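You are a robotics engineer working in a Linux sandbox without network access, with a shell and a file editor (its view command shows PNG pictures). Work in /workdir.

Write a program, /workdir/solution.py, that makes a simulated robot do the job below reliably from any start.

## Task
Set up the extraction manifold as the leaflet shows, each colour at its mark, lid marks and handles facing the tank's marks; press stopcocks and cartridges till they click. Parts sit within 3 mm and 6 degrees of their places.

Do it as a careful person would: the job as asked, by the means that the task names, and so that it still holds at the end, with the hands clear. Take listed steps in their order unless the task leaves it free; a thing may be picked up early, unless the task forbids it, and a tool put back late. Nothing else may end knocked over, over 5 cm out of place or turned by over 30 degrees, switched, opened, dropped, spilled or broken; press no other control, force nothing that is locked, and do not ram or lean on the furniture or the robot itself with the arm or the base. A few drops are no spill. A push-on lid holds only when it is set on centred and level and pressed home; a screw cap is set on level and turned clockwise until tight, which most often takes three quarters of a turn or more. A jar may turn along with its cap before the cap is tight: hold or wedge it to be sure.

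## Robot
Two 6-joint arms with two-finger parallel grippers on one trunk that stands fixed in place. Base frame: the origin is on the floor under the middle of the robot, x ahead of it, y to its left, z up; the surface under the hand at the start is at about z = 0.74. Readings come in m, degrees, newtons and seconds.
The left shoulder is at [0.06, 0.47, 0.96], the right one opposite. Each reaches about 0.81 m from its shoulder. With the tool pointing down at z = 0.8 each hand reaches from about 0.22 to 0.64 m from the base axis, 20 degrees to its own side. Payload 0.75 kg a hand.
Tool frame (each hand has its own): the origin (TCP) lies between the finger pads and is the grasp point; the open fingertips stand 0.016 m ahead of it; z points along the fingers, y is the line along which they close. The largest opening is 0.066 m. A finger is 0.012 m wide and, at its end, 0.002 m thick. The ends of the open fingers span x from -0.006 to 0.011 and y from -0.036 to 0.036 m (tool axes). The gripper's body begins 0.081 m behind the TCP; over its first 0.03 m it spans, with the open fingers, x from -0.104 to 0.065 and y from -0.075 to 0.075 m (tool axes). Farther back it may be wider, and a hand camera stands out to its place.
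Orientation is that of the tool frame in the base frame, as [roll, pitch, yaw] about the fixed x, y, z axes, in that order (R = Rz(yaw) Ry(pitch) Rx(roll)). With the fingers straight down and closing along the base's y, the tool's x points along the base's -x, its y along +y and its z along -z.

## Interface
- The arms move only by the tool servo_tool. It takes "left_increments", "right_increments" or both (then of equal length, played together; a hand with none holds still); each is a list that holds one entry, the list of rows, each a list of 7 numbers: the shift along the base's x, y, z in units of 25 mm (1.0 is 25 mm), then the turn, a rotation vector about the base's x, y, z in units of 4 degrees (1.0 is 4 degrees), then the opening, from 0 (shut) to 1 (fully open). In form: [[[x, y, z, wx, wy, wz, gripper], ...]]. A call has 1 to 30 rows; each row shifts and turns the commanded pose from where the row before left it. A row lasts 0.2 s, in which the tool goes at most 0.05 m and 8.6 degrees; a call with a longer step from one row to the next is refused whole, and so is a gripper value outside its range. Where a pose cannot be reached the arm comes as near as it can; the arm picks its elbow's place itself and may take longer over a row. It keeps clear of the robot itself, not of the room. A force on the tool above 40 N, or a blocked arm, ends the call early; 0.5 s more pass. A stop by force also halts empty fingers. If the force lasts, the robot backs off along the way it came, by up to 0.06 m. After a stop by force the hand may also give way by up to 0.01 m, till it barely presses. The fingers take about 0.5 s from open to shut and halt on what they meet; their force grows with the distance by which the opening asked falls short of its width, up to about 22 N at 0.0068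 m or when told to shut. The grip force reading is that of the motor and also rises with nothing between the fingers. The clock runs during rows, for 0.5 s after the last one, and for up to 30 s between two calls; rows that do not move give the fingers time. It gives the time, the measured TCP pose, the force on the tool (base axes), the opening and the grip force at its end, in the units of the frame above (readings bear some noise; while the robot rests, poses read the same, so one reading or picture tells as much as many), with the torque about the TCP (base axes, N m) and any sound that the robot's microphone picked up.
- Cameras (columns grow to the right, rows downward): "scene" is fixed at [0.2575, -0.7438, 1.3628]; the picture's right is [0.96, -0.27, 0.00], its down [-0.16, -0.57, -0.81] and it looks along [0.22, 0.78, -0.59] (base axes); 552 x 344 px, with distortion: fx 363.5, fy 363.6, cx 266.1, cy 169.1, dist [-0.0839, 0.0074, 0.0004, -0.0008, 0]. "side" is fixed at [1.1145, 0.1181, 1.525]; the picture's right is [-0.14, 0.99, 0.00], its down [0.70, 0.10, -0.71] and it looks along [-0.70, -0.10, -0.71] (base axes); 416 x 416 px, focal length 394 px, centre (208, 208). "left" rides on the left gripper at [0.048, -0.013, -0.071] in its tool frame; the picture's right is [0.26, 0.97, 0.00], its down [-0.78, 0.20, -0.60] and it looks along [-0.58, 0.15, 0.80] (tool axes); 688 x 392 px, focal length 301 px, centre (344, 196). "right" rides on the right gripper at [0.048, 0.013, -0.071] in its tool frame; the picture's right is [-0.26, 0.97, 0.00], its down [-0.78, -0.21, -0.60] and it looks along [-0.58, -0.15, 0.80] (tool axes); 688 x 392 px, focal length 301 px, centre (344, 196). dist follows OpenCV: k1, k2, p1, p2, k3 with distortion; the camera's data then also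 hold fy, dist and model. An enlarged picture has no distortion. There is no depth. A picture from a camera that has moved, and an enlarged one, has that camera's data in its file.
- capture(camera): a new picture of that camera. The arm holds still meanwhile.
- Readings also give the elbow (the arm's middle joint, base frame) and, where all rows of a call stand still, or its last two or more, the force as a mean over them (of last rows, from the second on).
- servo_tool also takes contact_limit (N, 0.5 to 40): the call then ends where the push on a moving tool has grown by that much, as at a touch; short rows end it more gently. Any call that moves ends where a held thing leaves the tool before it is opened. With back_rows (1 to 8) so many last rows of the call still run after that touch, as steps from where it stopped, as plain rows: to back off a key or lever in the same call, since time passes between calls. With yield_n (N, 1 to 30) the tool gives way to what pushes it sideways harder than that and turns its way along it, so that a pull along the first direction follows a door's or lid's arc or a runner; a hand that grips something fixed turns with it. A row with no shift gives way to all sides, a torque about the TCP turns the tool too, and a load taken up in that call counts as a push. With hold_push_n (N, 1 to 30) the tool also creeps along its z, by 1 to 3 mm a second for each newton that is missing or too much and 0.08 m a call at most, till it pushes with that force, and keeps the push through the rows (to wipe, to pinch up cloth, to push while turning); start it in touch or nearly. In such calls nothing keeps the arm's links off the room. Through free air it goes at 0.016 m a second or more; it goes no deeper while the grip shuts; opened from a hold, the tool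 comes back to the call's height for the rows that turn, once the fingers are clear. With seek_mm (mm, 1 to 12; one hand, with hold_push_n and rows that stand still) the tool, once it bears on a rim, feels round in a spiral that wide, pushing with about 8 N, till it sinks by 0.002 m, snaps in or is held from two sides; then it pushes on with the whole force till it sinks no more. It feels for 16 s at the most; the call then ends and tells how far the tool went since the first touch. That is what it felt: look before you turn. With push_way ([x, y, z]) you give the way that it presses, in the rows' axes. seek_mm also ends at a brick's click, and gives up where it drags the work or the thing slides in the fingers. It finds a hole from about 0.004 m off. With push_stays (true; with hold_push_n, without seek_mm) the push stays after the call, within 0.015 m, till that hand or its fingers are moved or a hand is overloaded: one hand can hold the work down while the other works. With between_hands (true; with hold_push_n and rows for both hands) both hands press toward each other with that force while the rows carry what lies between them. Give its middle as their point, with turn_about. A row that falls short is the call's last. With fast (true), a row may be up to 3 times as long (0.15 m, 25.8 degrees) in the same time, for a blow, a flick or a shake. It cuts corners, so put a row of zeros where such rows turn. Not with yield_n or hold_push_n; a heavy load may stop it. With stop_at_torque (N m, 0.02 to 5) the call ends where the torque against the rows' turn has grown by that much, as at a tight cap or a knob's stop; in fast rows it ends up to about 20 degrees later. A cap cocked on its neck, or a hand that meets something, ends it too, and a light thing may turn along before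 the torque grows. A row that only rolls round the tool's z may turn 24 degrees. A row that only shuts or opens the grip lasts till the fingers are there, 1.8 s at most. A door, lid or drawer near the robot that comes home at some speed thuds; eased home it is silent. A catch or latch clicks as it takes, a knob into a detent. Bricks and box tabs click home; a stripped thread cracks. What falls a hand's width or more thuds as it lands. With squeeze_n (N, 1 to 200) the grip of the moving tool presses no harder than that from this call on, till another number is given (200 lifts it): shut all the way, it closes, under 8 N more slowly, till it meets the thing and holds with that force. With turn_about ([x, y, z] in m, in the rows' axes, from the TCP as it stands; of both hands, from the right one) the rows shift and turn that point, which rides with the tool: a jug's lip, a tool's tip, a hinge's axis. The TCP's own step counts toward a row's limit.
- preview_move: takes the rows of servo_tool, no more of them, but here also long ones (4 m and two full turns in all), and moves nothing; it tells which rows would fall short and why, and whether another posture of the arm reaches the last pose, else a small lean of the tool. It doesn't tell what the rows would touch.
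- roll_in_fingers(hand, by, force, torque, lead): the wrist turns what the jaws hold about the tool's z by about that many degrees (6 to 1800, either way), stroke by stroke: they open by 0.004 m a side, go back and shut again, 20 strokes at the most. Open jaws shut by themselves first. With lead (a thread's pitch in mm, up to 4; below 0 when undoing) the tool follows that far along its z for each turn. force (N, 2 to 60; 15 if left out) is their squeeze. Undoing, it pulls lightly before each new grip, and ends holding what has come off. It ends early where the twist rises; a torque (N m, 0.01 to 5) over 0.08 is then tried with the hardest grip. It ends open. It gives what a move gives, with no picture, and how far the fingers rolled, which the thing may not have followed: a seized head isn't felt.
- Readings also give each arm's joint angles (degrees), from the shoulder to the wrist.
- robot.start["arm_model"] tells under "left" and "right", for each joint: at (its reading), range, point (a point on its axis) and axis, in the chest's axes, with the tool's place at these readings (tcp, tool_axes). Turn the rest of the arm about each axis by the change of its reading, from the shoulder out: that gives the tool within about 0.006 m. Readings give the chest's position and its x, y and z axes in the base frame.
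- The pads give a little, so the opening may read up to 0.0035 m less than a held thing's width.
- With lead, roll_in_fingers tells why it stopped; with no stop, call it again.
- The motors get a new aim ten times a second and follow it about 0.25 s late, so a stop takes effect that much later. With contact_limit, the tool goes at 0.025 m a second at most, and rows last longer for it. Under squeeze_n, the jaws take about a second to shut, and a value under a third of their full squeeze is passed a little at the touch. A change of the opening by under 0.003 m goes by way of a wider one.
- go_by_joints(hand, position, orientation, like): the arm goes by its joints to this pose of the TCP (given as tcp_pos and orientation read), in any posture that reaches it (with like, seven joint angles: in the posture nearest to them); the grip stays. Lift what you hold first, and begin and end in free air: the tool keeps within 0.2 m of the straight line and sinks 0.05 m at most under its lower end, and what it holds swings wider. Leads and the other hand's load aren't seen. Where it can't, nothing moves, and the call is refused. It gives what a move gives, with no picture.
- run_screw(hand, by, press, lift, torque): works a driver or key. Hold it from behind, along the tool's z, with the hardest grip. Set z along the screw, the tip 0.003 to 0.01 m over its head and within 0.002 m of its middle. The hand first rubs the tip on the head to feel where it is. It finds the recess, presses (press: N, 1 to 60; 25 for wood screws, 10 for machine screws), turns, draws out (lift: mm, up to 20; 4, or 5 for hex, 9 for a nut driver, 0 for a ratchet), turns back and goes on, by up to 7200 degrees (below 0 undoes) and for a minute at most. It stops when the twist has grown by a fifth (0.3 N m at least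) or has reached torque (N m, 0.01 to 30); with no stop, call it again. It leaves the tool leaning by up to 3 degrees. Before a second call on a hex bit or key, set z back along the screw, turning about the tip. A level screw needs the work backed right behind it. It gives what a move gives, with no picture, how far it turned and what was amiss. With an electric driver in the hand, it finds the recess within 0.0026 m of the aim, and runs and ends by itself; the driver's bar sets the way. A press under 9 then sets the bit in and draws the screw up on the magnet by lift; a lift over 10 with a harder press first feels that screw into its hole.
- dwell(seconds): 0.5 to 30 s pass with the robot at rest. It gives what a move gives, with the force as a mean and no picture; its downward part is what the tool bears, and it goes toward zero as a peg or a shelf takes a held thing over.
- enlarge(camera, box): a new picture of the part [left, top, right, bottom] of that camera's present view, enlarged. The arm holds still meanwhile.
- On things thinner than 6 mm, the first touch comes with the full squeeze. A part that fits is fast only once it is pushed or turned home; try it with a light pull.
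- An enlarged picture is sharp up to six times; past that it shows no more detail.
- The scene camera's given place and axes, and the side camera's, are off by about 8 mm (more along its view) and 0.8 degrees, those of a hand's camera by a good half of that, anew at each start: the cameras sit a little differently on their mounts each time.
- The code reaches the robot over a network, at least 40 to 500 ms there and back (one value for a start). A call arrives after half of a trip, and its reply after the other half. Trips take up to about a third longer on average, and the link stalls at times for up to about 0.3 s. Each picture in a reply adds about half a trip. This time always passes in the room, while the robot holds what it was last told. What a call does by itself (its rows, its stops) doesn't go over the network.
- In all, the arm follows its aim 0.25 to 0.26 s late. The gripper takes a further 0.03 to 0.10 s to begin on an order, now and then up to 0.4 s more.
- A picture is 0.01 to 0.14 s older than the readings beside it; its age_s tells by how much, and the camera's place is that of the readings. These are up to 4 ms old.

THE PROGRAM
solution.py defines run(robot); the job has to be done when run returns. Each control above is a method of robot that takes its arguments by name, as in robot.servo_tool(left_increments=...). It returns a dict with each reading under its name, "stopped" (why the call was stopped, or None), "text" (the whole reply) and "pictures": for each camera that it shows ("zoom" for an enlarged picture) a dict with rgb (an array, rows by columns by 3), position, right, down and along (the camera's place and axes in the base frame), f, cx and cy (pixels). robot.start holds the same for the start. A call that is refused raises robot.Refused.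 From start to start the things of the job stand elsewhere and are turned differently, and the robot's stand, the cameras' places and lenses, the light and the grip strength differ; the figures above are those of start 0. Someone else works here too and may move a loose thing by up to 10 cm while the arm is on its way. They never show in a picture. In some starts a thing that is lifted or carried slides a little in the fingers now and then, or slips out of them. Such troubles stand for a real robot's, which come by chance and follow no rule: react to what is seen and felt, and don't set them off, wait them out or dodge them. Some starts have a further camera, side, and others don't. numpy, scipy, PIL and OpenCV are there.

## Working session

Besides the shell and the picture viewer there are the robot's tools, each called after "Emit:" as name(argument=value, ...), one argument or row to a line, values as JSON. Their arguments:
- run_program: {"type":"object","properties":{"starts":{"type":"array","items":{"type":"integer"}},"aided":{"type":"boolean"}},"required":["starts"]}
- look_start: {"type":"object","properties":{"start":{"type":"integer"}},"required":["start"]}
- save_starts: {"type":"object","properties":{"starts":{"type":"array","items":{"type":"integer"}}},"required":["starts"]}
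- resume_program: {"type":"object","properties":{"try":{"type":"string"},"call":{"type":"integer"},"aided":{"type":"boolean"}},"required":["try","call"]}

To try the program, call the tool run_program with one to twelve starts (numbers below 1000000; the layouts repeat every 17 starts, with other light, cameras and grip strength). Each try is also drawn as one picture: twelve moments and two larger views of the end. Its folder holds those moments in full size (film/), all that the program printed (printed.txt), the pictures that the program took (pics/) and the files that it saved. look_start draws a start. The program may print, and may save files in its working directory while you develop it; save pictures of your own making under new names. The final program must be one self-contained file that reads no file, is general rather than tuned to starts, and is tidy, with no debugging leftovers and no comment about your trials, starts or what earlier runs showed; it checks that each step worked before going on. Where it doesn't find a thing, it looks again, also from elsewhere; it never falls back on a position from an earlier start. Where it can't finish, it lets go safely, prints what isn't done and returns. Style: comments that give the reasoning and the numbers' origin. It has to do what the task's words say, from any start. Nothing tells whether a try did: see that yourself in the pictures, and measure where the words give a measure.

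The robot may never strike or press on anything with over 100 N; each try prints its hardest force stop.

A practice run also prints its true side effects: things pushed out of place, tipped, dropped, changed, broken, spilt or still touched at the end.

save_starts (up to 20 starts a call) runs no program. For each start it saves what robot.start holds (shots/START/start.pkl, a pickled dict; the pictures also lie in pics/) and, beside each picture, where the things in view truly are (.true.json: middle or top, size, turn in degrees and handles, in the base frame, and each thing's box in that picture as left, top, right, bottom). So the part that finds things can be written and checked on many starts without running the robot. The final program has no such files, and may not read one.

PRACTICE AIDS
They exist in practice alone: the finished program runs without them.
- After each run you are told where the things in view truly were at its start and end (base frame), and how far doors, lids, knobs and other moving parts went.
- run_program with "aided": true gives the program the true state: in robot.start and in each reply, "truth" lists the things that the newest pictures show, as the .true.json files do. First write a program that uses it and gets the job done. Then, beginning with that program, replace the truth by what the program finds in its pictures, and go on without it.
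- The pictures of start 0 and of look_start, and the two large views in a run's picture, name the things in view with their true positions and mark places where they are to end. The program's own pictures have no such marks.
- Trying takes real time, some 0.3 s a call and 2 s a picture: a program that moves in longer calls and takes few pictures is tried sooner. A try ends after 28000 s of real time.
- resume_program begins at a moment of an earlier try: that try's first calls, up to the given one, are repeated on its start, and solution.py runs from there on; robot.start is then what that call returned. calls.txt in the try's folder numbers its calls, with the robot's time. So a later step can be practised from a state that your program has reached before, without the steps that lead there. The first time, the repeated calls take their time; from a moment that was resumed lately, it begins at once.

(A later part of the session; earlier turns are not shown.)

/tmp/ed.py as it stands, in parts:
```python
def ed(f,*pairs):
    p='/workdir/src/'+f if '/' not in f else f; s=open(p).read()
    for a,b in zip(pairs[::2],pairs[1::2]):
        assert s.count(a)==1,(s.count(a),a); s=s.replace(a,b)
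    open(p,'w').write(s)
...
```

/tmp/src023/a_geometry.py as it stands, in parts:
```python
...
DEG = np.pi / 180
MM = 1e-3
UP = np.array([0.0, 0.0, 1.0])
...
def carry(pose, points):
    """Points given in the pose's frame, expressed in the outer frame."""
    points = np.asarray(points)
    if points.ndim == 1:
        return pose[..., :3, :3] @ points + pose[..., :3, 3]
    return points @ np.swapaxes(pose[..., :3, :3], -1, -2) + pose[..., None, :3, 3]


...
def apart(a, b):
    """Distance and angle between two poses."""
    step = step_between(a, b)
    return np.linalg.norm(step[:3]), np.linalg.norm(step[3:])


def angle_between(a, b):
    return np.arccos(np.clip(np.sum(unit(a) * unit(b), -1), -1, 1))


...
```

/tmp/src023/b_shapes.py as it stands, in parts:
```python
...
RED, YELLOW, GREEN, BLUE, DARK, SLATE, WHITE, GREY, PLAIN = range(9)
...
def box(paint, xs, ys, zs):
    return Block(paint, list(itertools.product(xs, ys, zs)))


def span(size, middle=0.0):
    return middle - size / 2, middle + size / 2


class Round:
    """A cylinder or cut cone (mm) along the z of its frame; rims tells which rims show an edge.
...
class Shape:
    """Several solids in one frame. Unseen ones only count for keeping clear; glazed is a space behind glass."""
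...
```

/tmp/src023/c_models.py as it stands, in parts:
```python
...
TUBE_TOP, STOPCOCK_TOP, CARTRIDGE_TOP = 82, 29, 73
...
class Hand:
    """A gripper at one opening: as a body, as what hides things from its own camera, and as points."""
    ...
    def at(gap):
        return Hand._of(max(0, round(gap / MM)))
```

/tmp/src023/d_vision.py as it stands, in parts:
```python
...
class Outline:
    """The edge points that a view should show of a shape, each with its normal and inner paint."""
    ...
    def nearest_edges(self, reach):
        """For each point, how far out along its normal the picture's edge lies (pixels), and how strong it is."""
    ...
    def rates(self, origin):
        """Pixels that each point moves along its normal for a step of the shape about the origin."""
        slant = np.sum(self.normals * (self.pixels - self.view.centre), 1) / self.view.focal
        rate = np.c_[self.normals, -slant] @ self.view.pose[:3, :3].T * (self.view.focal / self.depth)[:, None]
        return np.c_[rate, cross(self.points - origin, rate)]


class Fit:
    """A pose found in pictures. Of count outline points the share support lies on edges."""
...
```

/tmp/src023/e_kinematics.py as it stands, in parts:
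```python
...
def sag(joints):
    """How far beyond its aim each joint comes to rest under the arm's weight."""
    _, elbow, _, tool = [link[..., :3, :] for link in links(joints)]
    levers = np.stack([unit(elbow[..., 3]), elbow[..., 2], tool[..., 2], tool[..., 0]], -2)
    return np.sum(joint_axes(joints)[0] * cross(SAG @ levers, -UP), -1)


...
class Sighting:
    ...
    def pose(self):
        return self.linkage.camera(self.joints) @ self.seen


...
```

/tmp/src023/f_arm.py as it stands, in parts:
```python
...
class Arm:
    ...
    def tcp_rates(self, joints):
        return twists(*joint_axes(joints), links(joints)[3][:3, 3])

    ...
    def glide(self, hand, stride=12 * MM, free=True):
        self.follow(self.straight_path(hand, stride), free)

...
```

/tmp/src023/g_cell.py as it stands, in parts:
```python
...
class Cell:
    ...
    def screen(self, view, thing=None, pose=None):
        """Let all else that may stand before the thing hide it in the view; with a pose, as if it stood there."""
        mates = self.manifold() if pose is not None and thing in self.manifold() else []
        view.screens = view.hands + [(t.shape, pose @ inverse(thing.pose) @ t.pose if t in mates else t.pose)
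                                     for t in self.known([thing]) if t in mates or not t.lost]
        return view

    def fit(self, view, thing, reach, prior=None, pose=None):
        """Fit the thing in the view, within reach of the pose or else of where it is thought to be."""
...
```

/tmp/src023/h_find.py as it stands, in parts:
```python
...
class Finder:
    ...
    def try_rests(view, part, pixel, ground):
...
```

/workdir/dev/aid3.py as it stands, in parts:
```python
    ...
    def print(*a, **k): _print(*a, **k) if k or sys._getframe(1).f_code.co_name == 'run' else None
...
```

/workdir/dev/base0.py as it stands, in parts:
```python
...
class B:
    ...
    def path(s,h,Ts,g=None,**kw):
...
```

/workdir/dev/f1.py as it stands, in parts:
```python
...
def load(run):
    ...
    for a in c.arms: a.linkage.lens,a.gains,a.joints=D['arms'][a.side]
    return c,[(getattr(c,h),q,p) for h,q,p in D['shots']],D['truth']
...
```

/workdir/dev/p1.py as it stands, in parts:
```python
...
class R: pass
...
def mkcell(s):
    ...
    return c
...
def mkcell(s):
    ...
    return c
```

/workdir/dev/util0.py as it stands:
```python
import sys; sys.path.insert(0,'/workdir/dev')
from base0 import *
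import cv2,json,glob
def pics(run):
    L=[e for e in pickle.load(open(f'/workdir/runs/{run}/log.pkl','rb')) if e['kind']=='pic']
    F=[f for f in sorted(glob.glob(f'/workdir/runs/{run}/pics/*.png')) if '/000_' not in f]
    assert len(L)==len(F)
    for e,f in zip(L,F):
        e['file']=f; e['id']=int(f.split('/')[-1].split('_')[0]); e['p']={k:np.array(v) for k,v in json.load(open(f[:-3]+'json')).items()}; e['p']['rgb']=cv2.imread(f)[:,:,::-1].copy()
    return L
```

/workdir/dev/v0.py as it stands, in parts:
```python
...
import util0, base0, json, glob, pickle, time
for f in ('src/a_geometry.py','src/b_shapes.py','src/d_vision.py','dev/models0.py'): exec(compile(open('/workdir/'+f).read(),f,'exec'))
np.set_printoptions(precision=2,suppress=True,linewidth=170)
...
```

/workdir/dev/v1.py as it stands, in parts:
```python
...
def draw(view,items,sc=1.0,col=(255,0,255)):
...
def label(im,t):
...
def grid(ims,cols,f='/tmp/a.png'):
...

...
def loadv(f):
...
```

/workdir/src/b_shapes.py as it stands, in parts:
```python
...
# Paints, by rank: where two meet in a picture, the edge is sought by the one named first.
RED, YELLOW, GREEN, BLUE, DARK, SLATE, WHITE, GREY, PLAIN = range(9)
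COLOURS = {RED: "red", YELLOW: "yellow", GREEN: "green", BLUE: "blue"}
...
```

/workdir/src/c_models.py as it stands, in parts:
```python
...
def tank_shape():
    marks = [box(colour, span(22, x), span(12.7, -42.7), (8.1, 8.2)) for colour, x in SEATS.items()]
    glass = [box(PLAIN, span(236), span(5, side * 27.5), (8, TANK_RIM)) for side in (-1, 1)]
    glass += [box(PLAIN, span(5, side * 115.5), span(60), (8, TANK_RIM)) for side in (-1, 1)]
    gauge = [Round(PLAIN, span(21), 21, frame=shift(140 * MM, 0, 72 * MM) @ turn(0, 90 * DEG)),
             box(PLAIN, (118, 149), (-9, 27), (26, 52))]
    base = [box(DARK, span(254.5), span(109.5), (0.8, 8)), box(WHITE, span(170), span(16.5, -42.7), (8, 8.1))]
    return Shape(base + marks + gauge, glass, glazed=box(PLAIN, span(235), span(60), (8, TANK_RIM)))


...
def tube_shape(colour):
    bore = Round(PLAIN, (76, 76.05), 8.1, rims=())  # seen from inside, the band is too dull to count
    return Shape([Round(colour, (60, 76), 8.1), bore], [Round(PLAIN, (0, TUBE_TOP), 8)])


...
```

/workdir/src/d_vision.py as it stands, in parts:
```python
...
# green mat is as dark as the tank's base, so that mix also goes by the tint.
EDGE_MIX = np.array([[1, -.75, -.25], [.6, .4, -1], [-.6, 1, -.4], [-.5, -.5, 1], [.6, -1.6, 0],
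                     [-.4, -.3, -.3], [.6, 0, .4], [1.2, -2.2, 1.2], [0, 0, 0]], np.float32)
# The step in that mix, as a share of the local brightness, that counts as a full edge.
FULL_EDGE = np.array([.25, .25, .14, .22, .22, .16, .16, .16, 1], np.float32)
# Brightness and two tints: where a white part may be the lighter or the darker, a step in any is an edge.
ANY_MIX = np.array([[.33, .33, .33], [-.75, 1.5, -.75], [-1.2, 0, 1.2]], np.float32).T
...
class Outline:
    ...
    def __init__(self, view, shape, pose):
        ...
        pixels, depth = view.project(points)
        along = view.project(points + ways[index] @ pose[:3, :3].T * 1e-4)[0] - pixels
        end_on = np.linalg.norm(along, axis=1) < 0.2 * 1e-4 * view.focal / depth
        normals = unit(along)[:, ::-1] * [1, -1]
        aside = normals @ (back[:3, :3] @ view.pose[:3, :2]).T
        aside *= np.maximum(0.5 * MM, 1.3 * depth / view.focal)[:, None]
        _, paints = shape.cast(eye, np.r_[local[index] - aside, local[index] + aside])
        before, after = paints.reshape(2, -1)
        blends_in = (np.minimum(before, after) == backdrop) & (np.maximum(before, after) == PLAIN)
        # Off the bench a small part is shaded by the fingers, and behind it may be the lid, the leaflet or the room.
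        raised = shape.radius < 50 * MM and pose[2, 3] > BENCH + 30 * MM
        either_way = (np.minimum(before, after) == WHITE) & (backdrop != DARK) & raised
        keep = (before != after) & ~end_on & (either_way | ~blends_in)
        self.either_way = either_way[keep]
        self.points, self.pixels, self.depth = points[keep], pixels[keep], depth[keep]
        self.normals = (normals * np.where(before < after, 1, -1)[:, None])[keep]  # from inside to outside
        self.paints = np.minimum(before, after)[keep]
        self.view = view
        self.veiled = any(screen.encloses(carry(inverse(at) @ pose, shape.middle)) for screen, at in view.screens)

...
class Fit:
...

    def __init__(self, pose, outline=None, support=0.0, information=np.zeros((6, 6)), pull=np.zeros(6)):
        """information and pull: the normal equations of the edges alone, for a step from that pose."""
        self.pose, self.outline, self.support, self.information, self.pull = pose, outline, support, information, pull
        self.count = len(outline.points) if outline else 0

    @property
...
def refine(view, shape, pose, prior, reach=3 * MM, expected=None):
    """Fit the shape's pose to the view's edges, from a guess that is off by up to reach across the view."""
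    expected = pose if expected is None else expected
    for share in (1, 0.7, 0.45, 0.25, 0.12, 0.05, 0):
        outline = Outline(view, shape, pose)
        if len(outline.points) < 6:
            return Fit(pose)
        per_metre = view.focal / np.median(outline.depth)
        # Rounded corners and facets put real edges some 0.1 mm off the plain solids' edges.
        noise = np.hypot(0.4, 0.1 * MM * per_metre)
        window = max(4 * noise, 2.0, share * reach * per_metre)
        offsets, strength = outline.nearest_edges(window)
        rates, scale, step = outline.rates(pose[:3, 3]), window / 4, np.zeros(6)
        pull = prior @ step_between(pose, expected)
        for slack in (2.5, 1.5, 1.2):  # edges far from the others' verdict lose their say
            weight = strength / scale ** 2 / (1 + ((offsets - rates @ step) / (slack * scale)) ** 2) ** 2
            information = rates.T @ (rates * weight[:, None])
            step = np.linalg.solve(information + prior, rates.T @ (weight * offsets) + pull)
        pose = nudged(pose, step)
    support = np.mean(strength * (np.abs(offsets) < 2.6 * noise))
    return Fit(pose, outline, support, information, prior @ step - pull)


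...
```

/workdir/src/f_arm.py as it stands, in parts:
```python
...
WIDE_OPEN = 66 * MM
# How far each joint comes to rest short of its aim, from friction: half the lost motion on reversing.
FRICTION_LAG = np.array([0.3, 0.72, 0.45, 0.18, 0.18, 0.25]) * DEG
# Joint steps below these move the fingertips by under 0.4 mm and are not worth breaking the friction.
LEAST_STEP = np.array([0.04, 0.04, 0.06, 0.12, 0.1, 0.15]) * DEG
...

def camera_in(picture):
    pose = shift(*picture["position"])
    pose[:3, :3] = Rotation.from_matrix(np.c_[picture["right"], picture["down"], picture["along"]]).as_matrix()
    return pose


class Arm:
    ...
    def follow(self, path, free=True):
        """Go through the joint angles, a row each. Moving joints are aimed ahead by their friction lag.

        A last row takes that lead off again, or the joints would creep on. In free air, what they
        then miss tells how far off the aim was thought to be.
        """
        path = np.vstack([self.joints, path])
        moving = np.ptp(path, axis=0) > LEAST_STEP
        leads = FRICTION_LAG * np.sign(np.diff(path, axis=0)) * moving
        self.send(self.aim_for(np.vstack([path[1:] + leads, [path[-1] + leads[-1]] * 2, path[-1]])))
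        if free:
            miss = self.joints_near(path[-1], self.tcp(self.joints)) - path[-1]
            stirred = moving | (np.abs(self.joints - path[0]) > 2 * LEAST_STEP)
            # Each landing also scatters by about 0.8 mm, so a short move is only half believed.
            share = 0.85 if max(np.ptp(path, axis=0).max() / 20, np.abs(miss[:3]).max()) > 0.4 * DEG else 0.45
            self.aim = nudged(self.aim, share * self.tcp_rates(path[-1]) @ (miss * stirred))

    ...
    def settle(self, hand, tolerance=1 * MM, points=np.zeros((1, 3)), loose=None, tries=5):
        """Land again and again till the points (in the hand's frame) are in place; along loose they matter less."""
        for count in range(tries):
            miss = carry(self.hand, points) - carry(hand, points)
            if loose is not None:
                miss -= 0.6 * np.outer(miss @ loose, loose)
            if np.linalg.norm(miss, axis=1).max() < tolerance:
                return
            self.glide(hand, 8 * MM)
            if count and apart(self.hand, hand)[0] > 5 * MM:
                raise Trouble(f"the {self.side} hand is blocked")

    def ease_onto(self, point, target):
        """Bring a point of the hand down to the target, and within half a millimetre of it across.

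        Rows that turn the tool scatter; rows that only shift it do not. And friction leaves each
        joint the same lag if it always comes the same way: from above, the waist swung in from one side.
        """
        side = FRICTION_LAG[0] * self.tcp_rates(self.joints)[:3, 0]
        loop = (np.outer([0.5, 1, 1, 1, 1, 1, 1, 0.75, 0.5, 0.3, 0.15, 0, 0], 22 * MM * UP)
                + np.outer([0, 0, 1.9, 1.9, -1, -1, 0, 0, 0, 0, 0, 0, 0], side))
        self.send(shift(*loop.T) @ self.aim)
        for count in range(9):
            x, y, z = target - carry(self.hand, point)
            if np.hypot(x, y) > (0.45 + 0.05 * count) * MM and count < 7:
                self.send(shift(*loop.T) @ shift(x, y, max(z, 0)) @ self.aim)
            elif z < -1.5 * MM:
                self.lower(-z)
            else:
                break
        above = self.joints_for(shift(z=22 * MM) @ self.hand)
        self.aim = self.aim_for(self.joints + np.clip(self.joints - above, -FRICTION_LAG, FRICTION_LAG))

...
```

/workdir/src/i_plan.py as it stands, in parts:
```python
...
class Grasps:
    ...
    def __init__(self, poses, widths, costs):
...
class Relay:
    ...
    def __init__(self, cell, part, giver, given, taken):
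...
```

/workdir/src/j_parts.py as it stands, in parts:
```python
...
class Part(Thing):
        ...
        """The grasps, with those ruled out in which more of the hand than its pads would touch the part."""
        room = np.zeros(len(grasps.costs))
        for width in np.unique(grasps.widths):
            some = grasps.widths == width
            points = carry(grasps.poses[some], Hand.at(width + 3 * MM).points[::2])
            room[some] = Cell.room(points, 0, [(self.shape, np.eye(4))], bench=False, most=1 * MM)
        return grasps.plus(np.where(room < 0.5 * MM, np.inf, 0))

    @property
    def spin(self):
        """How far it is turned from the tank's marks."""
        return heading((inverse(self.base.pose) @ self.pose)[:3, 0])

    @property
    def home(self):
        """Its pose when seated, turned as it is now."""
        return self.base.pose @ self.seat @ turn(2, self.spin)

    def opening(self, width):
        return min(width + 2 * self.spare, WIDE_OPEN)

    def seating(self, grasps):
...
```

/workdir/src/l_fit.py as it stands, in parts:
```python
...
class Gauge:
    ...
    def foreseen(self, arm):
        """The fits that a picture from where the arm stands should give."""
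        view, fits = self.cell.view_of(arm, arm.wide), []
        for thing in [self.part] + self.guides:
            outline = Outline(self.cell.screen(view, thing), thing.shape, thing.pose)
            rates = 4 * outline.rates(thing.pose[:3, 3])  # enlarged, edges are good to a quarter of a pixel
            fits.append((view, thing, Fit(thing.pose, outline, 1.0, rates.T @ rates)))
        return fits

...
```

```bash
cd /workdir/dev; cat ed.py; cat > /tmp/e1.py <<'E'
from ed import *
# 1 friction
ed('f_arm','''# How far each joint comes to rest short of its aim, from friction: half the lost motion on reversing.
FRICTION_LAG = np.array([0.3, 0.72, 0.45, 0.18, 0.18, 0.25]) * DEG
''','',
'''def camera_in(picture):''','''def friction_lag(joints):
    """How far each joint comes to rest short of its aim: half the lost motion on reversing, which grows with the load."""
    return np.array([.28, .28, .21, .14, .15, .21]) * DEG + np.array([0, .35, .35, 0, 0, 0]) * np.abs(sag(joints))


def camera_in(picture):''',
'leads = FRICTION_LAG * np.sign','leads = friction_lag(path[1:]) * np.sign',
'side = FRICTION_LAG[0] * self.tcp_rates(self.joints)[:3, 0]','lag = friction_lag(self.joints)\n        side = lag[0] * self.tcp_rates(self.joints)[:3, 0]',
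'-FRICTION_LAG, FRICTION_LAG','-lag, lag',
'''        for count in range(tries):
            miss = carry''','''        for _ in range(tries):
            miss = carry''',
'''            self.glide(hand, 8 * MM)
            if count and apart(self.hand, hand)[0] > 5 * MM:
''','''            before = self.hand
            self.glide(hand, 8 * MM)
            if apart(self.hand, hand)[0] > max(5 * MM, 2 * apart(self.hand, before)[0]):
''')
# 2,3 paints
ed('b_shapes','RED, YELLOW, GREEN, BLUE, DARK, SLATE, WHITE, GREY, PLAIN = range(9)','RED, YELLOW, GREEN, BLUE, DARK, CHARCOAL, SLATE, WHITE, GREY, GLASS, PLAIN = range(11)')
ed('c_models','base = [box(DARK, span(254.5)','base = [box(CHARCOAL, span(254.5)',
'''    bore = Round(PLAIN, (76, 76.05), 8.1, rims=())  # seen from inside, the band is too dull to count
    return Shape([Round(colour, (60, 76), 8.1), bore], [Round(PLAIN, (0, TUBE_TOP), 8)])
''','''    return Shape([Round(GLASS, (0, 60), 8, rims=(0,)), Round(colour, (60, 76), 8.1), Round(GLASS, (76, TUBE_TOP), 8, rims=(1,))])
''')
ed('d_vision','''[-.5, -.5, 1], [.6, -1.6, 0],
                     [-.4, -.3, -.3], [.6, 0, .4], [1.2, -2.2, 1.2], [0, 0, 0]], np.float32)''','''[-.5, -.5, 1], [-.3, -.4, -.3], [.6, -1.6, 0],
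                     [-.4, -.3, -.3], [.6, 0, .4], [1.2, -2.2, 1.2], [0, 0, 0], [0, 0, 0]], np.float32)''',
'[.25, .25, .14, .22, .22, .16, .16, .16, 1]','[.25, .25, .14, .22, .22, .22, .16, .16, .16, .12, 1]',
'where a white part may be the lighter or the darker','where glass or a white part may be the lighter or the darker',
'''        either_way = (np.minimum(before, after) == WHITE) & (backdrop != DARK) & raised
''','''        either_way = (inner == GLASS) | (inner == WHITE) & ~np.isin(backdrop, (DARK, CHARCOAL)) & raised
''',
'''        blends_in = (np.minimum(before, after) == backdrop)''','''        inner = np.minimum(before, after)
        blends_in = (inner == backdrop)''',
'self.paints = np.minimum(before, after)[keep]','self.paints = inner[keep]',
'''    def __init__(self, pose, outline=None, support=0.0, information=np.zeros((6, 6)), pull=np.zeros(6)):
        """information and pull: the normal equations of the edges alone, for a step from that pose."""
        self.pose, self.outline, self.support, self.information, self.pull = pose, outline, support, information, pull
        self.count = len(outline.points) if outline else 0
''','''    def __init__(self, pose, outline=None, hits=np.zeros(0), information=np.zeros((6, 6)), pull=np.zeros(6)):
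        """information and pull: the normal equations of the edges alone, for a step from that pose."""
        self.pose, self.outline, self.information, self.pull = pose, outline, information, pull
        paints = outline.paints if outline else hits
        # Glass shows only before some grounds, so it never counts against a fit.
        counted = hits[(paints != GLASS) | (np.sum(hits[paints == GLASS] - 0.55) > 0)]
        self.count, self.support = len(counted), counted.sum() / max(len(counted), 1)
        # How many more points lie on edges than the four in ten that clutter may give: of all, and of the coloured.
        self.evidence, self.colour_evidence = np.sum(counted - 0.4), np.sum(hits[paints <= BLUE] - 0.4)
''',
'''    @property
    def evidence(self):
        """How many more points lie on edges than the four in ten that clutter may give."""
        return (self.support - 0.4) * self.count

''','',
'''    support = np.mean(strength * (np.abs(offsets) < 2.6 * noise))
    return Fit(pose, outline, support, information''','''    return Fit(pose, outline, strength * (np.abs(offsets) < 2.6 * noise), information''')
ed('l_fit','Fit(thing.pose, outline, 1.0, rates.T @ rates)','Fit(thing.pose, outline, np.ones(len(rates)), rates.T @ rates)')
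E
export OPENBLAS_NUM_THREADS=1; python3 w2.py 023 tube; PYTHONPATH=. python3 /tmp/e1.py && python3 w2.py 023 tube
```

```text
def ed(f,*pairs):
    p='/workdir/src/'+f if '/' not in f else f; s=open(p).read()
    for a,b in zip(pairs[::2],pairs[1::2]):
        assert s.count(a)==1,(s.count(a),a); s=s.replace(a,b)
    open(p,'w').write(s)
def between(f,a,b,new):
    p='/workdir/src/'+f if '/' not in f else f; s=open(p).read(); assert s.count(a)==1,(s.count(a),a); i=s.index(a); j=s.index(b,i+1) if b else len(s)
    open(p,'w').write(s[:i]+new+s[j:])
tube True 47 unseen 0 mean [ 0.01 -0.01 -0.76] rms [0.45 0.6  7.9 ] worst ['4:30 1.5', '9:57 1.5', '6:67 1.4', '0:56 1.3']
tube False 40 unseen 1 mean [-0.08  0.01  0.39] rms [0.51 0.53 0.43] worst ['0:58 1.5', '2:45 1.3', '2:65 1.2', '15:79 1.2']Traceback (most recent call last):
  File "/tmp/e1.py", line 3, in <module>
    ed('f_arm','''# How far each joint comes to rest short of its aim, from friction: half the lost motion on reversing.
    ~~^^^^^^^^^^^^^^^^^^^^^^^^^^^^^^^^^^^^^^^^^^^^^^^^^^^^^^^^^^^^^^^^^^^^^^^^^^^^^^^^^^^^^^^^^^^^^^^^^^^^^^^^^^^^^^^^^^
    FRICTION_LAG = np.array([0.3, 0.72, 0.45, 0.18, 0.18, 0.25]) * DEG
    ^^^^^^^^^^^^^^^^^^^^^^^^^^^^^^^^^^^^^^^^^^^^^^^^^^^^^^^^^^^^^^^^^^
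    ...<17 lines>...
                if apart(self.hand, hand)[0] > max(5 * MM, 2 * apart(self.hand, before)[0]):
                ^^^^^^^^^^^^^^^^^^^^^^^^^^^^^^^^^^^^^^^^^^^^^^^^^^^^^^^^^^^^^^^^^^^^^^^^^^^^
    ''')
    ^^^^
  File "/tmp/ed.py", line 2, in ed
    p='/workdir/src/'+f if '/' not in f else f; s=open(p).read()
                                                  ~~~~^^^
FileNotFoundError: [Errno 2] No such file or directory: '/workdir/src/f_arm'
```

```bash
cd /workdir/dev; sed -i "s#p='/workdir/src/'+f if#p='/workdir/src/'+f.removesuffix('.py')+'.py' if#" ed.py; cp ed.py /tmp/ed.py; export OPENBLAS_NUM_THREADS=1; python3 /tmp/e1.py && python3 w2.py 023 tube;  python3 w2.py 022 tube
```

```text
tube True 47 unseen 0 mean [ 0.   -0.05 -0.8 ] rms [0.41 0.62 7.9 ] worst ['6:67 1.6', '9:57 1.4', '4:30 1.3', '7:56 1.2']
tube False 40 unseen 0 mean [-0.17  0.02  0.19] rms [0.55 0.48 0.61] worst ['2:45 2.0', '15:79 1.6', '0:58 1.1', '0:50 1.1']
tube True 50 unseen 0 mean [0.09 0.06 0.38] rms [0.54 0.45 0.56] worst ['2:47 1.6', '2:51 1.3', '2:49 1.2', '2:31 1.1']
tube False 36 unseen 0 mean [-0.18 -0.02  0.2 ] rms [0.71 0.55 0.38] worst ['15:53 2.3', '14:56 2.3', '11:68 2.0', '8:50 1.3']
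```

```bash
cd /workdir/dev; grep -n "def loadv" -A8 v1.py; grep -n "def draw" -A3 v1.py;  cat > w5.py <<'E'
# replay of single-view sights: python3 w5.py run kind
from p1 import *
import re
c=mkcell(0); T={t.name:t for t in c.large+c.small}; R=collections.defaultdict(list)
for dd in sorted(glob.glob(f'/workdir/runs/{sys.argv[1]}_start*')):
    for f in sorted(glob.glob(dd+'/v*.pkl')):
        d=pickle.load(open(f,'rb')); F=[x for x in d['fits'] if x['name'].endswith(sys.argv[2])]
        if not F or (len(d['fits'])>2 and 'pixel' not in F[0]): continue
        d,v=loadv(f); x=F[0]; p=T[x['name']]; v.pose=x['pose']
        for t in T.values(): t.pose=x['things'].get(t.name); t.lost=t.pose is None
        v.hands=[(Hand.at(d['hands'][0][0]).screen,d['hands'][0][1]),(Hand.at(d['hands'][1][0]).body,d['hands'][1][1])]
        if 'pixel' in x: fit=Finder.try_rests(c.screen(v,p),p,x['pixel'],x['ground']); k='rests'
        else: p.pose=x['before']; fit=c.fit(v,p,*x['args'],**x['kw']); k='held' if len(x['args'])>1 else 'lying'
        t=d['truth'].get(p.name)
        if t is None: continue
        e=[np.linalg.norm(carry(P,p.shape.middle)-t['centre'])/MM for P in (x['fit'],fit.pose)]; a=[abs(angle_between(P[:3,2],UP)/DEG-t.get('tilt',0)) for P in (x['fit'],fit.pose)]
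        if k=='rests' and min(e)>60: k='false'
        R[k].append((dd.split('start')[1]+':'+f[-7:-4],fit.merit,fit.count,fit.evidence,*e,*a))
for k,r in R.items():
    X=np.array([x[1:] for x in r]); print(k,len(r),'median merit,count,evid,eold,enew,aold,anew',np.median(X,0),'max',X.max(0)); o=np.argsort(X[:,0]*(-1 if k=='false' else 1))[:5]; print('   ',[(r[i][0],round(r[i][1],2),r[i][2]) for i in o]); print('    tilt',[(r[i][0],round(r[i][-1],1)) for i in np.argsort(-X[:,-1])[:4]])
E
OPENBLAS_NUM_THREADS=1 python3 w5.py 023 tube | sed 's/np.float64//g';OPENBLAS_NUM_THREADS=1 python3 w5.py 022 tube | sed 's/np.float64//g'
```

```text
47:def loadv(f):
48-    d=pickle.load(open(f,'rb')); v=View(dict(rgb=cv2.imdecode(d['rgb'],1),f=d['f'],cx=d['c'][0],cy=d['c'][1]),d['pose'],d['gains']); return d,v
49-def wire(im,v,S,P,col=(255,0,255),sc=1):
50-    for s in S:
51-        L=Shape([s]).lines(carry(inverse(P),v.pose[:3,3]))[0]
52-        for u in v.project(carry(P,L))[0]: cv2.circle(im,tuple(np.clip(u*sc*8,-1e5,1e5).astype(int).tolist()),9,col,-1,cv2.LINE_AA,3)
53-    return im
54-def strengths(v,S,P,half=130,z=1):
55-    o=Outline(v,S,P); off,st=o.nearest_edges(4); im=draw(v,[],z)
24:def draw(view,items,sc=1.0,col=(255,0,255)):
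25-    im=cv2.resize(np.clip(view.image,0,255).astype(np.uint8)[:,:,::-1].copy(),None,fx=sc,fy=sc,interpolation=cv2.INTER_AREA if sc<1 else cv2.INTER_CUBIC)
26-    for shape,pose in items:
27-        for u in Outline(view,shape,pose).pixels: cv2.circle(im,tuple((((u+.5)*sc-.5)*8).astype(int)),9,col,-1,cv2.LINE_AA,3)
false 45 median merit,count,evid,eold,enew,aold,anew [  0.68  46.    19.2  568.87 578.74  90.94  89.06] max [  0.86  83.    37.59 881.4  852.57 113.21 101.11]
    [('7:003', np.float32(0.86), 65), ('2:003', np.float32(0.85), 68), ('15:003', np.float32(0.84), 62), ('14:005', np.float32(0.81), 69), ('9:003', np.float32(0.8), 70)]
    tilt [('4:006', (101.1)), ('15:009', (98.4)), ('0:006', (95.1)), ('16:009', (94.2))]
rests 25 median merit,count,evid,eold,enew,aold,anew [ 0.76 68.   30.8   6.38  6.29  1.03  1.31] max [ 0.86 78.   42.42 10.78 13.43  2.02 10.6 ]
    [('6:008', np.float32(0.68), 66), ('6:001', np.float32(0.71), 69), ('4:001', np.float32(0.71), 71), ('9:002', np.float32(0.72), 69), ('2:002', np.float32(0.73), 71)]
    tilt [('9:002', (10.6)), ('9:001', (8.8)), ('4:002', (8.2)), ('2:001', (8.2))]
lying 50 median merit,count,evid,eold,enew,aold,anew [ 0.78 66.   31.26  6.26  6.4   0.6   0.88] max [ 0.9  71.   42.6  50.54 50.33 60.66 61.6 ]
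    [('6:059', np.float32(0.0), 13), ('6:053', np.float32(0.61), 31), ('4:041', np.float32(0.67), 68), ('6:037', np.float32(0.67), 67), ('15:052', np.float32(0.68), 67)]
    tilt [('6:059', (61.6)), ('13:045', (5.1)), ('6:062', (2.6)), ('6:053', (2.5))]
held 54 median merit,count,evid,eold,enew,aold,anew [ 0.76 66.   28.6   5.79  5.93  0.53  0.55] max [ 0.89 82.   44.   49.78 49.96  1.92  2.52]
    [('6:054', np.float32(0.36), 25), ('6:057', np.float32(0.39), 25), ('6:058', np.float32(0.63), 43), ('6:046', np.float32(0.67), 70), ('6:026', np.float32(0.67), 66)]
    tilt [('2:057', (2.5)), ('6:026', (2.2)), ('16:050', (2.1)), ('16:042', (2.0))]
false 51 median merit,count,evid,eold,enew,aold,anew [  0.67  42.    19.2  613.22 633.57  90.24  89.38] max [  0.86  84.    37.8  914.45 884.66 113.38 105.06]
    [('2:003', np.float32(0.86), 68), ('15:003', np.float32(0.85), 62), ('14:005', np.float32(0.81), 69), ('10:006', np.float32(0.8), 57), ('14:006', np.float32(0.8), 32)]
    tilt [('8:006', (105.1)), ('12:009', (102.6)), ('11:011', (98.9)), ('10:013', (97.5))]
rests 29 median merit,count,evid,eold,enew,aold,anew [ 0.73 67.   27.65  5.81  6.02  1.01  1.3 ] max [ 0.84 72.   35.23 11.17 11.9   1.3   8.55]
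    [('10:010', np.float32(0.51), 28), ('10:012', np.float32(0.54), 28), ('11:003', np.float32(0.64), 65), ('1:003', np.float32(0.64), 65), ('3:002', np.float32(0.66), 67)]
    tilt [('10:004', (8.6)), ('12:002', (8.5)), ('10:003', (8.5)), ('8:007', (7.7))]
lying 36 median merit,count,evid,eold,enew,aold,anew [ 0.78 66.   31.17  4.36  4.07  0.47  0.83] max [ 0.89 68.   40.2  10.9  10.63  1.27  1.82]
    [('15:024', np.float32(0.65), 67), ('11:061', np.float32(0.66), 67), ('12:060', np.float32(0.69), 67), ('1:037', np.float32(0.7), 66), ('8:027', np.float32(0.71), 67)]
    tilt [('1:053', (1.8)), ('5:031', (1.7)), ('8:051', (1.5)), ('5:039', (1.4))]
held 46 median merit,count,evid,eold,enew,aold,anew [ 0.78 64.5  30.03  4.27  4.09  0.38  0.45] max [ 0.89 80.   43.26  9.93 10.82  2.89  2.72]
    [('11:040', np.float32(0.62), 68), ('12:069', np.float32(0.65), 69), ('15:027', np.float32(0.69), 62), ('2:055', np.float32(0.7), 71), ('15:025', np.float32(0.72), 67)]
    tilt [('15:027', (2.7)), ('12:069', (2.7)), ('2:055', (2.3)), ('11:048', (2.1))]
```

```bash
cd /workdir/dev; cat > w6.py <<'E'
# show single-view refits: python3 w6.py run kind start:v ...
from p1 import *
c=mkcell(0); T={t.name:t for t in c.large+c.small}; ims=[]
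for a in sys.argv[3:]:
        s,n=a.split(':'); d,v=loadv(f'/workdir/runs/{sys.argv[1]}_start{s}/v{int(n):03d}.pkl'); x=[x for x in d['fits'] if x['name'].endswith(sys.argv[2])][0]; p=T[x['name']]; v.pose=x['pose']
        for t in T.values(): t.pose=x['things'].get(t.name); t.lost=t.pose is None
        v.hands=[(Hand.at(d['hands'][0][0]).screen,d['hands'][0][1]),(Hand.at(d['hands'][1][0]).body,d['hands'][1][1])]
        if 'pixel' in x: fit=Finder.try_rests(c.screen(v,p),p,x['pixel'],x['ground'])
        else: p.pose=x['before']; fit=c.fit(v,p,*x['args'],**x['kw'])
        o=Outline(v,p.shape,fit.pose); off,st=o.nearest_edges(5); z=1.6; im=draw(v,[],z)
        for u,nn,of,w in zip(o.pixels,o.normals,off,st):
            cv2.circle(im,tuple((((u+.5)*z-.5)*8).astype(int)),9,(255,0,255),-1,cv2.LINE_AA,3)
            if w>.3: cv2.circle(im,tuple((((u+nn*of+.5)*z-.5)*8).astype(int)),7,(0,255,0),-1,cv2.LINE_AA,3)
        m=(o.pixels.mean(0)*z).astype(int); im=cv2.getRectSubPix(im,(420,520),tuple(m.astype(float)))
        ims.append(label(im,f'{a} {fit.merit:.2f} e{fit.evidence:.0f} t{angle_between(fit.pose[:3,2],UP)/DEG:.1f}'))
grid(ims,4)
E
rm -f /tmp/a.png; OPENBLAS_NUM_THREADS=1 python3 w6.py 023 tube 9:2 13:45 6:54 6:26
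```

```text
(no output)
```

View /tmp/a.png

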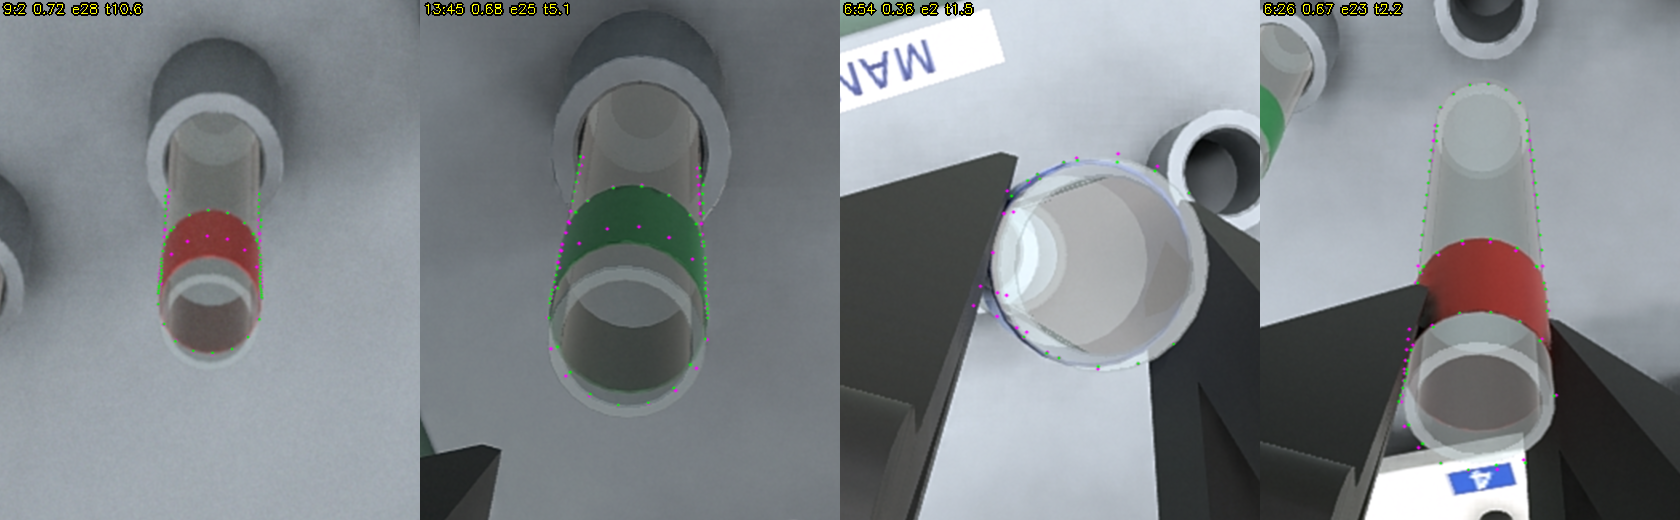

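```bash
cd /workdir/dev; cat > /tmp/e1.py <<'E'
from ed import *
ed('c_models','''    return Shape([Round(GLASS, (0, 60), 8, rims=(0,)), Round(colour, (60, 76), 8.1), Round(GLASS, (76, TUBE_TOP), 8, rims=(1,))])
''','''    bore = Round(PLAIN, (76, 76.05), 8.1, rims=())  # the lip and the band's inside give too many dull edges
    return Shape([Round(GLASS, (0, 60), 8, rims=(0,)), Round(colour, (60, 76), 8.1), bore], [Round(PLAIN, (76, TUBE_TOP), 8)])
''')
E
python3 /tmp/e1.py; export OPENBLAS_NUM_THREADS=1; (python3 w5.py 023 tube | sed 's/np.float..//g';  python3 w2.py 023 tube;  python3 w2.py 022 tube) > /tmp/o1 & cat > w7.py <<'E'
# which kind wins on each survey patch
from p1 import *
c=mkcell(0); T={t.name:t for t in c.large+c.small}; R=[]
for dd in sorted(glob.glob(f'/workdir/runs/02[23]_start*')):
    for f in sorted(glob.glob(dd+'/v*.pkl')):
        d=pickle.load(open(f,'rb')); F=[x for x in d['fits'] if 'pixel' in x and x['name'].endswith('tube')]
        if not F: continue
        d,v=loadv(f)
        for x in F:
            v.pose=x['pose']
            for t in T.values(): t.pose=x['things'].get(t.name); t.lost=t.pose is None
            v.hands=[(Hand.at(d['hands'][0][0]).screen,d['hands'][0][1]),(Hand.at(d['hands'][1][0]).body,d['hands'][1][1])]
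            col=x['name'].split()[0]; P=[T[col+' '+k] for k in ('tube','cartridge')]
            dist=[np.linalg.norm(carry(x['fit'],P[0].tint)-d['truth'][p.name]['centre']) if p.name in d['truth'] else 9 for p in P]
            if min(dist)>.05: continue
            fits=[Finder.try_rests(c.screen(v,p),p,x['pixel'],x['ground']) for p in P]; k=np.argmin(dist)
            R.append((round(float(fits[k].evidence-fits[1-k].evidence)),dd[-11:]+':'+f[-7:-4],P[k].name,[(round(float(f.merit),2),f.count) for f in fits]))
for r in sorted(R)[:12]: print(r)
print(len(R))
E
python3 w7.py; wait; cat /tmp/o1
```

```text
(-3, '022_start10:010', 'green tube', [(0.49, 38), (0.61, 28)])
(-1, '023_start15:008', 'green tube', [(0.66, 21), (0.67, 23)])
(0, '/023_start0:002', 'blue tube', [(0.79, 44), (0.7, 59)])
(2, '/023_start7:001', 'blue tube', [(0.8, 43), (0.68, 55)])
(2, '/023_start7:002', 'yellow tube', [(0.79, 45), (0.71, 53)])
(3, '/023_start6:053', 'blue tube', [(0.65, 30), (0.6, 22)])
(3, '022_start10:003', 'green tube', [(0.68, 37), (0.53, 62)])
(3, '022_start10:012', 'green tube', [(0.48, 38), (0.41, 59)])
(4, '/022_start5:002', 'red cartridge', [(0.77, 48), (0.69, 78)])
(4, '/023_start0:002', 'red tube', [(0.81, 42), (0.65, 57)])
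(4, '022_start10:004', 'green tube', [(0.68, 37), (0.53, 62)])
(4, '022_start10:009', 'green tube', [(0.45, 38), (0.36, 33)])
178
false 45 median merit,count,evid,eold,enew,aold,anew [  0.77  30.    16.8  568.87 579.    90.94  88.61] max [  0.82  62.    28.36 881.4  852.49 113.21 102.68]
    [('7:003', (0.82), 49), ('6:002', (0.82), 37), ('9:005', (0.82), 37), ('15:003', (0.81), 47), ('14:005', (0.81), 53)]
    tilt [('0:005', (102.7)), ('4:006', (98.4)), ('16:007', (95.3)), ('6:003', (93.4))]
rests 25 median merit,count,evid,eold,enew,aold,anew [ 0.78 44.   22.82  6.38  6.03  1.03  1.16] max [ 0.83 69.   33.04 10.78 10.98  2.02  1.47]
    [('15:008', (0.66), 21), ('6:008', (0.69), 42), ('0:003', (0.71), 46), ('13:002', (0.72), 42), ('4:001', (0.73), 45)]
    tilt [('2:001', (1.5)), ('4:002', (1.5)), ('14:001', (1.4)), ('14:002', (1.4))]
lying 50 median merit,count,evid,eold,enew,aold,anew [ 0.79 43.   23.3   6.26  6.19  0.6   0.65] max [ 0.87 54.   32.39 50.54 50.26 60.66 60.17]
    [('6:059', (0.0), 24), ('4:041', (0.57), 39), ('13:045', (0.64), 37), ('6:025', (0.7), 40), ('0:027', (0.73), 40)]
    tilt [('6:059', (60.2)), ('6:062', (2.7)), ('4:033', (1.5)), ('0:035', (1.3))]
held 54 median merit,count,evid,eold,enew,aold,anew [ 0.73 50.5  22.14  5.79  5.91  0.53  0.67] max [ 0.83 59.   31.98 49.78 49.8   1.92  2.55]
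    [('6:054', (0.0), 0), ('6:057', (0.0), 0), ('16:042', (0.59), 56), ('6:026', (0.6), 52), ('7:052', (0.61), 53)]
    tilt [('0:044', (2.5)), ('7:052', (2.5)), ('16:050', (2.4)), ('2:057', (2.3))]
tube True 47 unseen 0 mean [ 0.04 -0.08 -0.73] rms [0.41 0.66 7.91] worst ['6:67 1.6', '9:57 1.5', '9:28 1.3', '7:56 1.3']
tube False 40 unseen 1 mean [-0.09 -0.    0.38] rms [0.5  0.49 0.42] worst ['2:45 1.5', '0:58 1.4', '0:50 1.2', '2:65 1.2']
tube True 50 unseen 0 mean [0.1  0.06 0.43] rms [0.56 0.46 0.59] worst ['2:47 1.7', '2:51 1.4', '2:49 1.2', '5:52 1.2']
tube False 36 unseen 0 mean [-0.11 -0.11  0.34] rms [0.6  0.52 0.5 ] worst ['11:68 2.0', '14:56 1.3', '11:46 1.2', '5:46 1.1']
```

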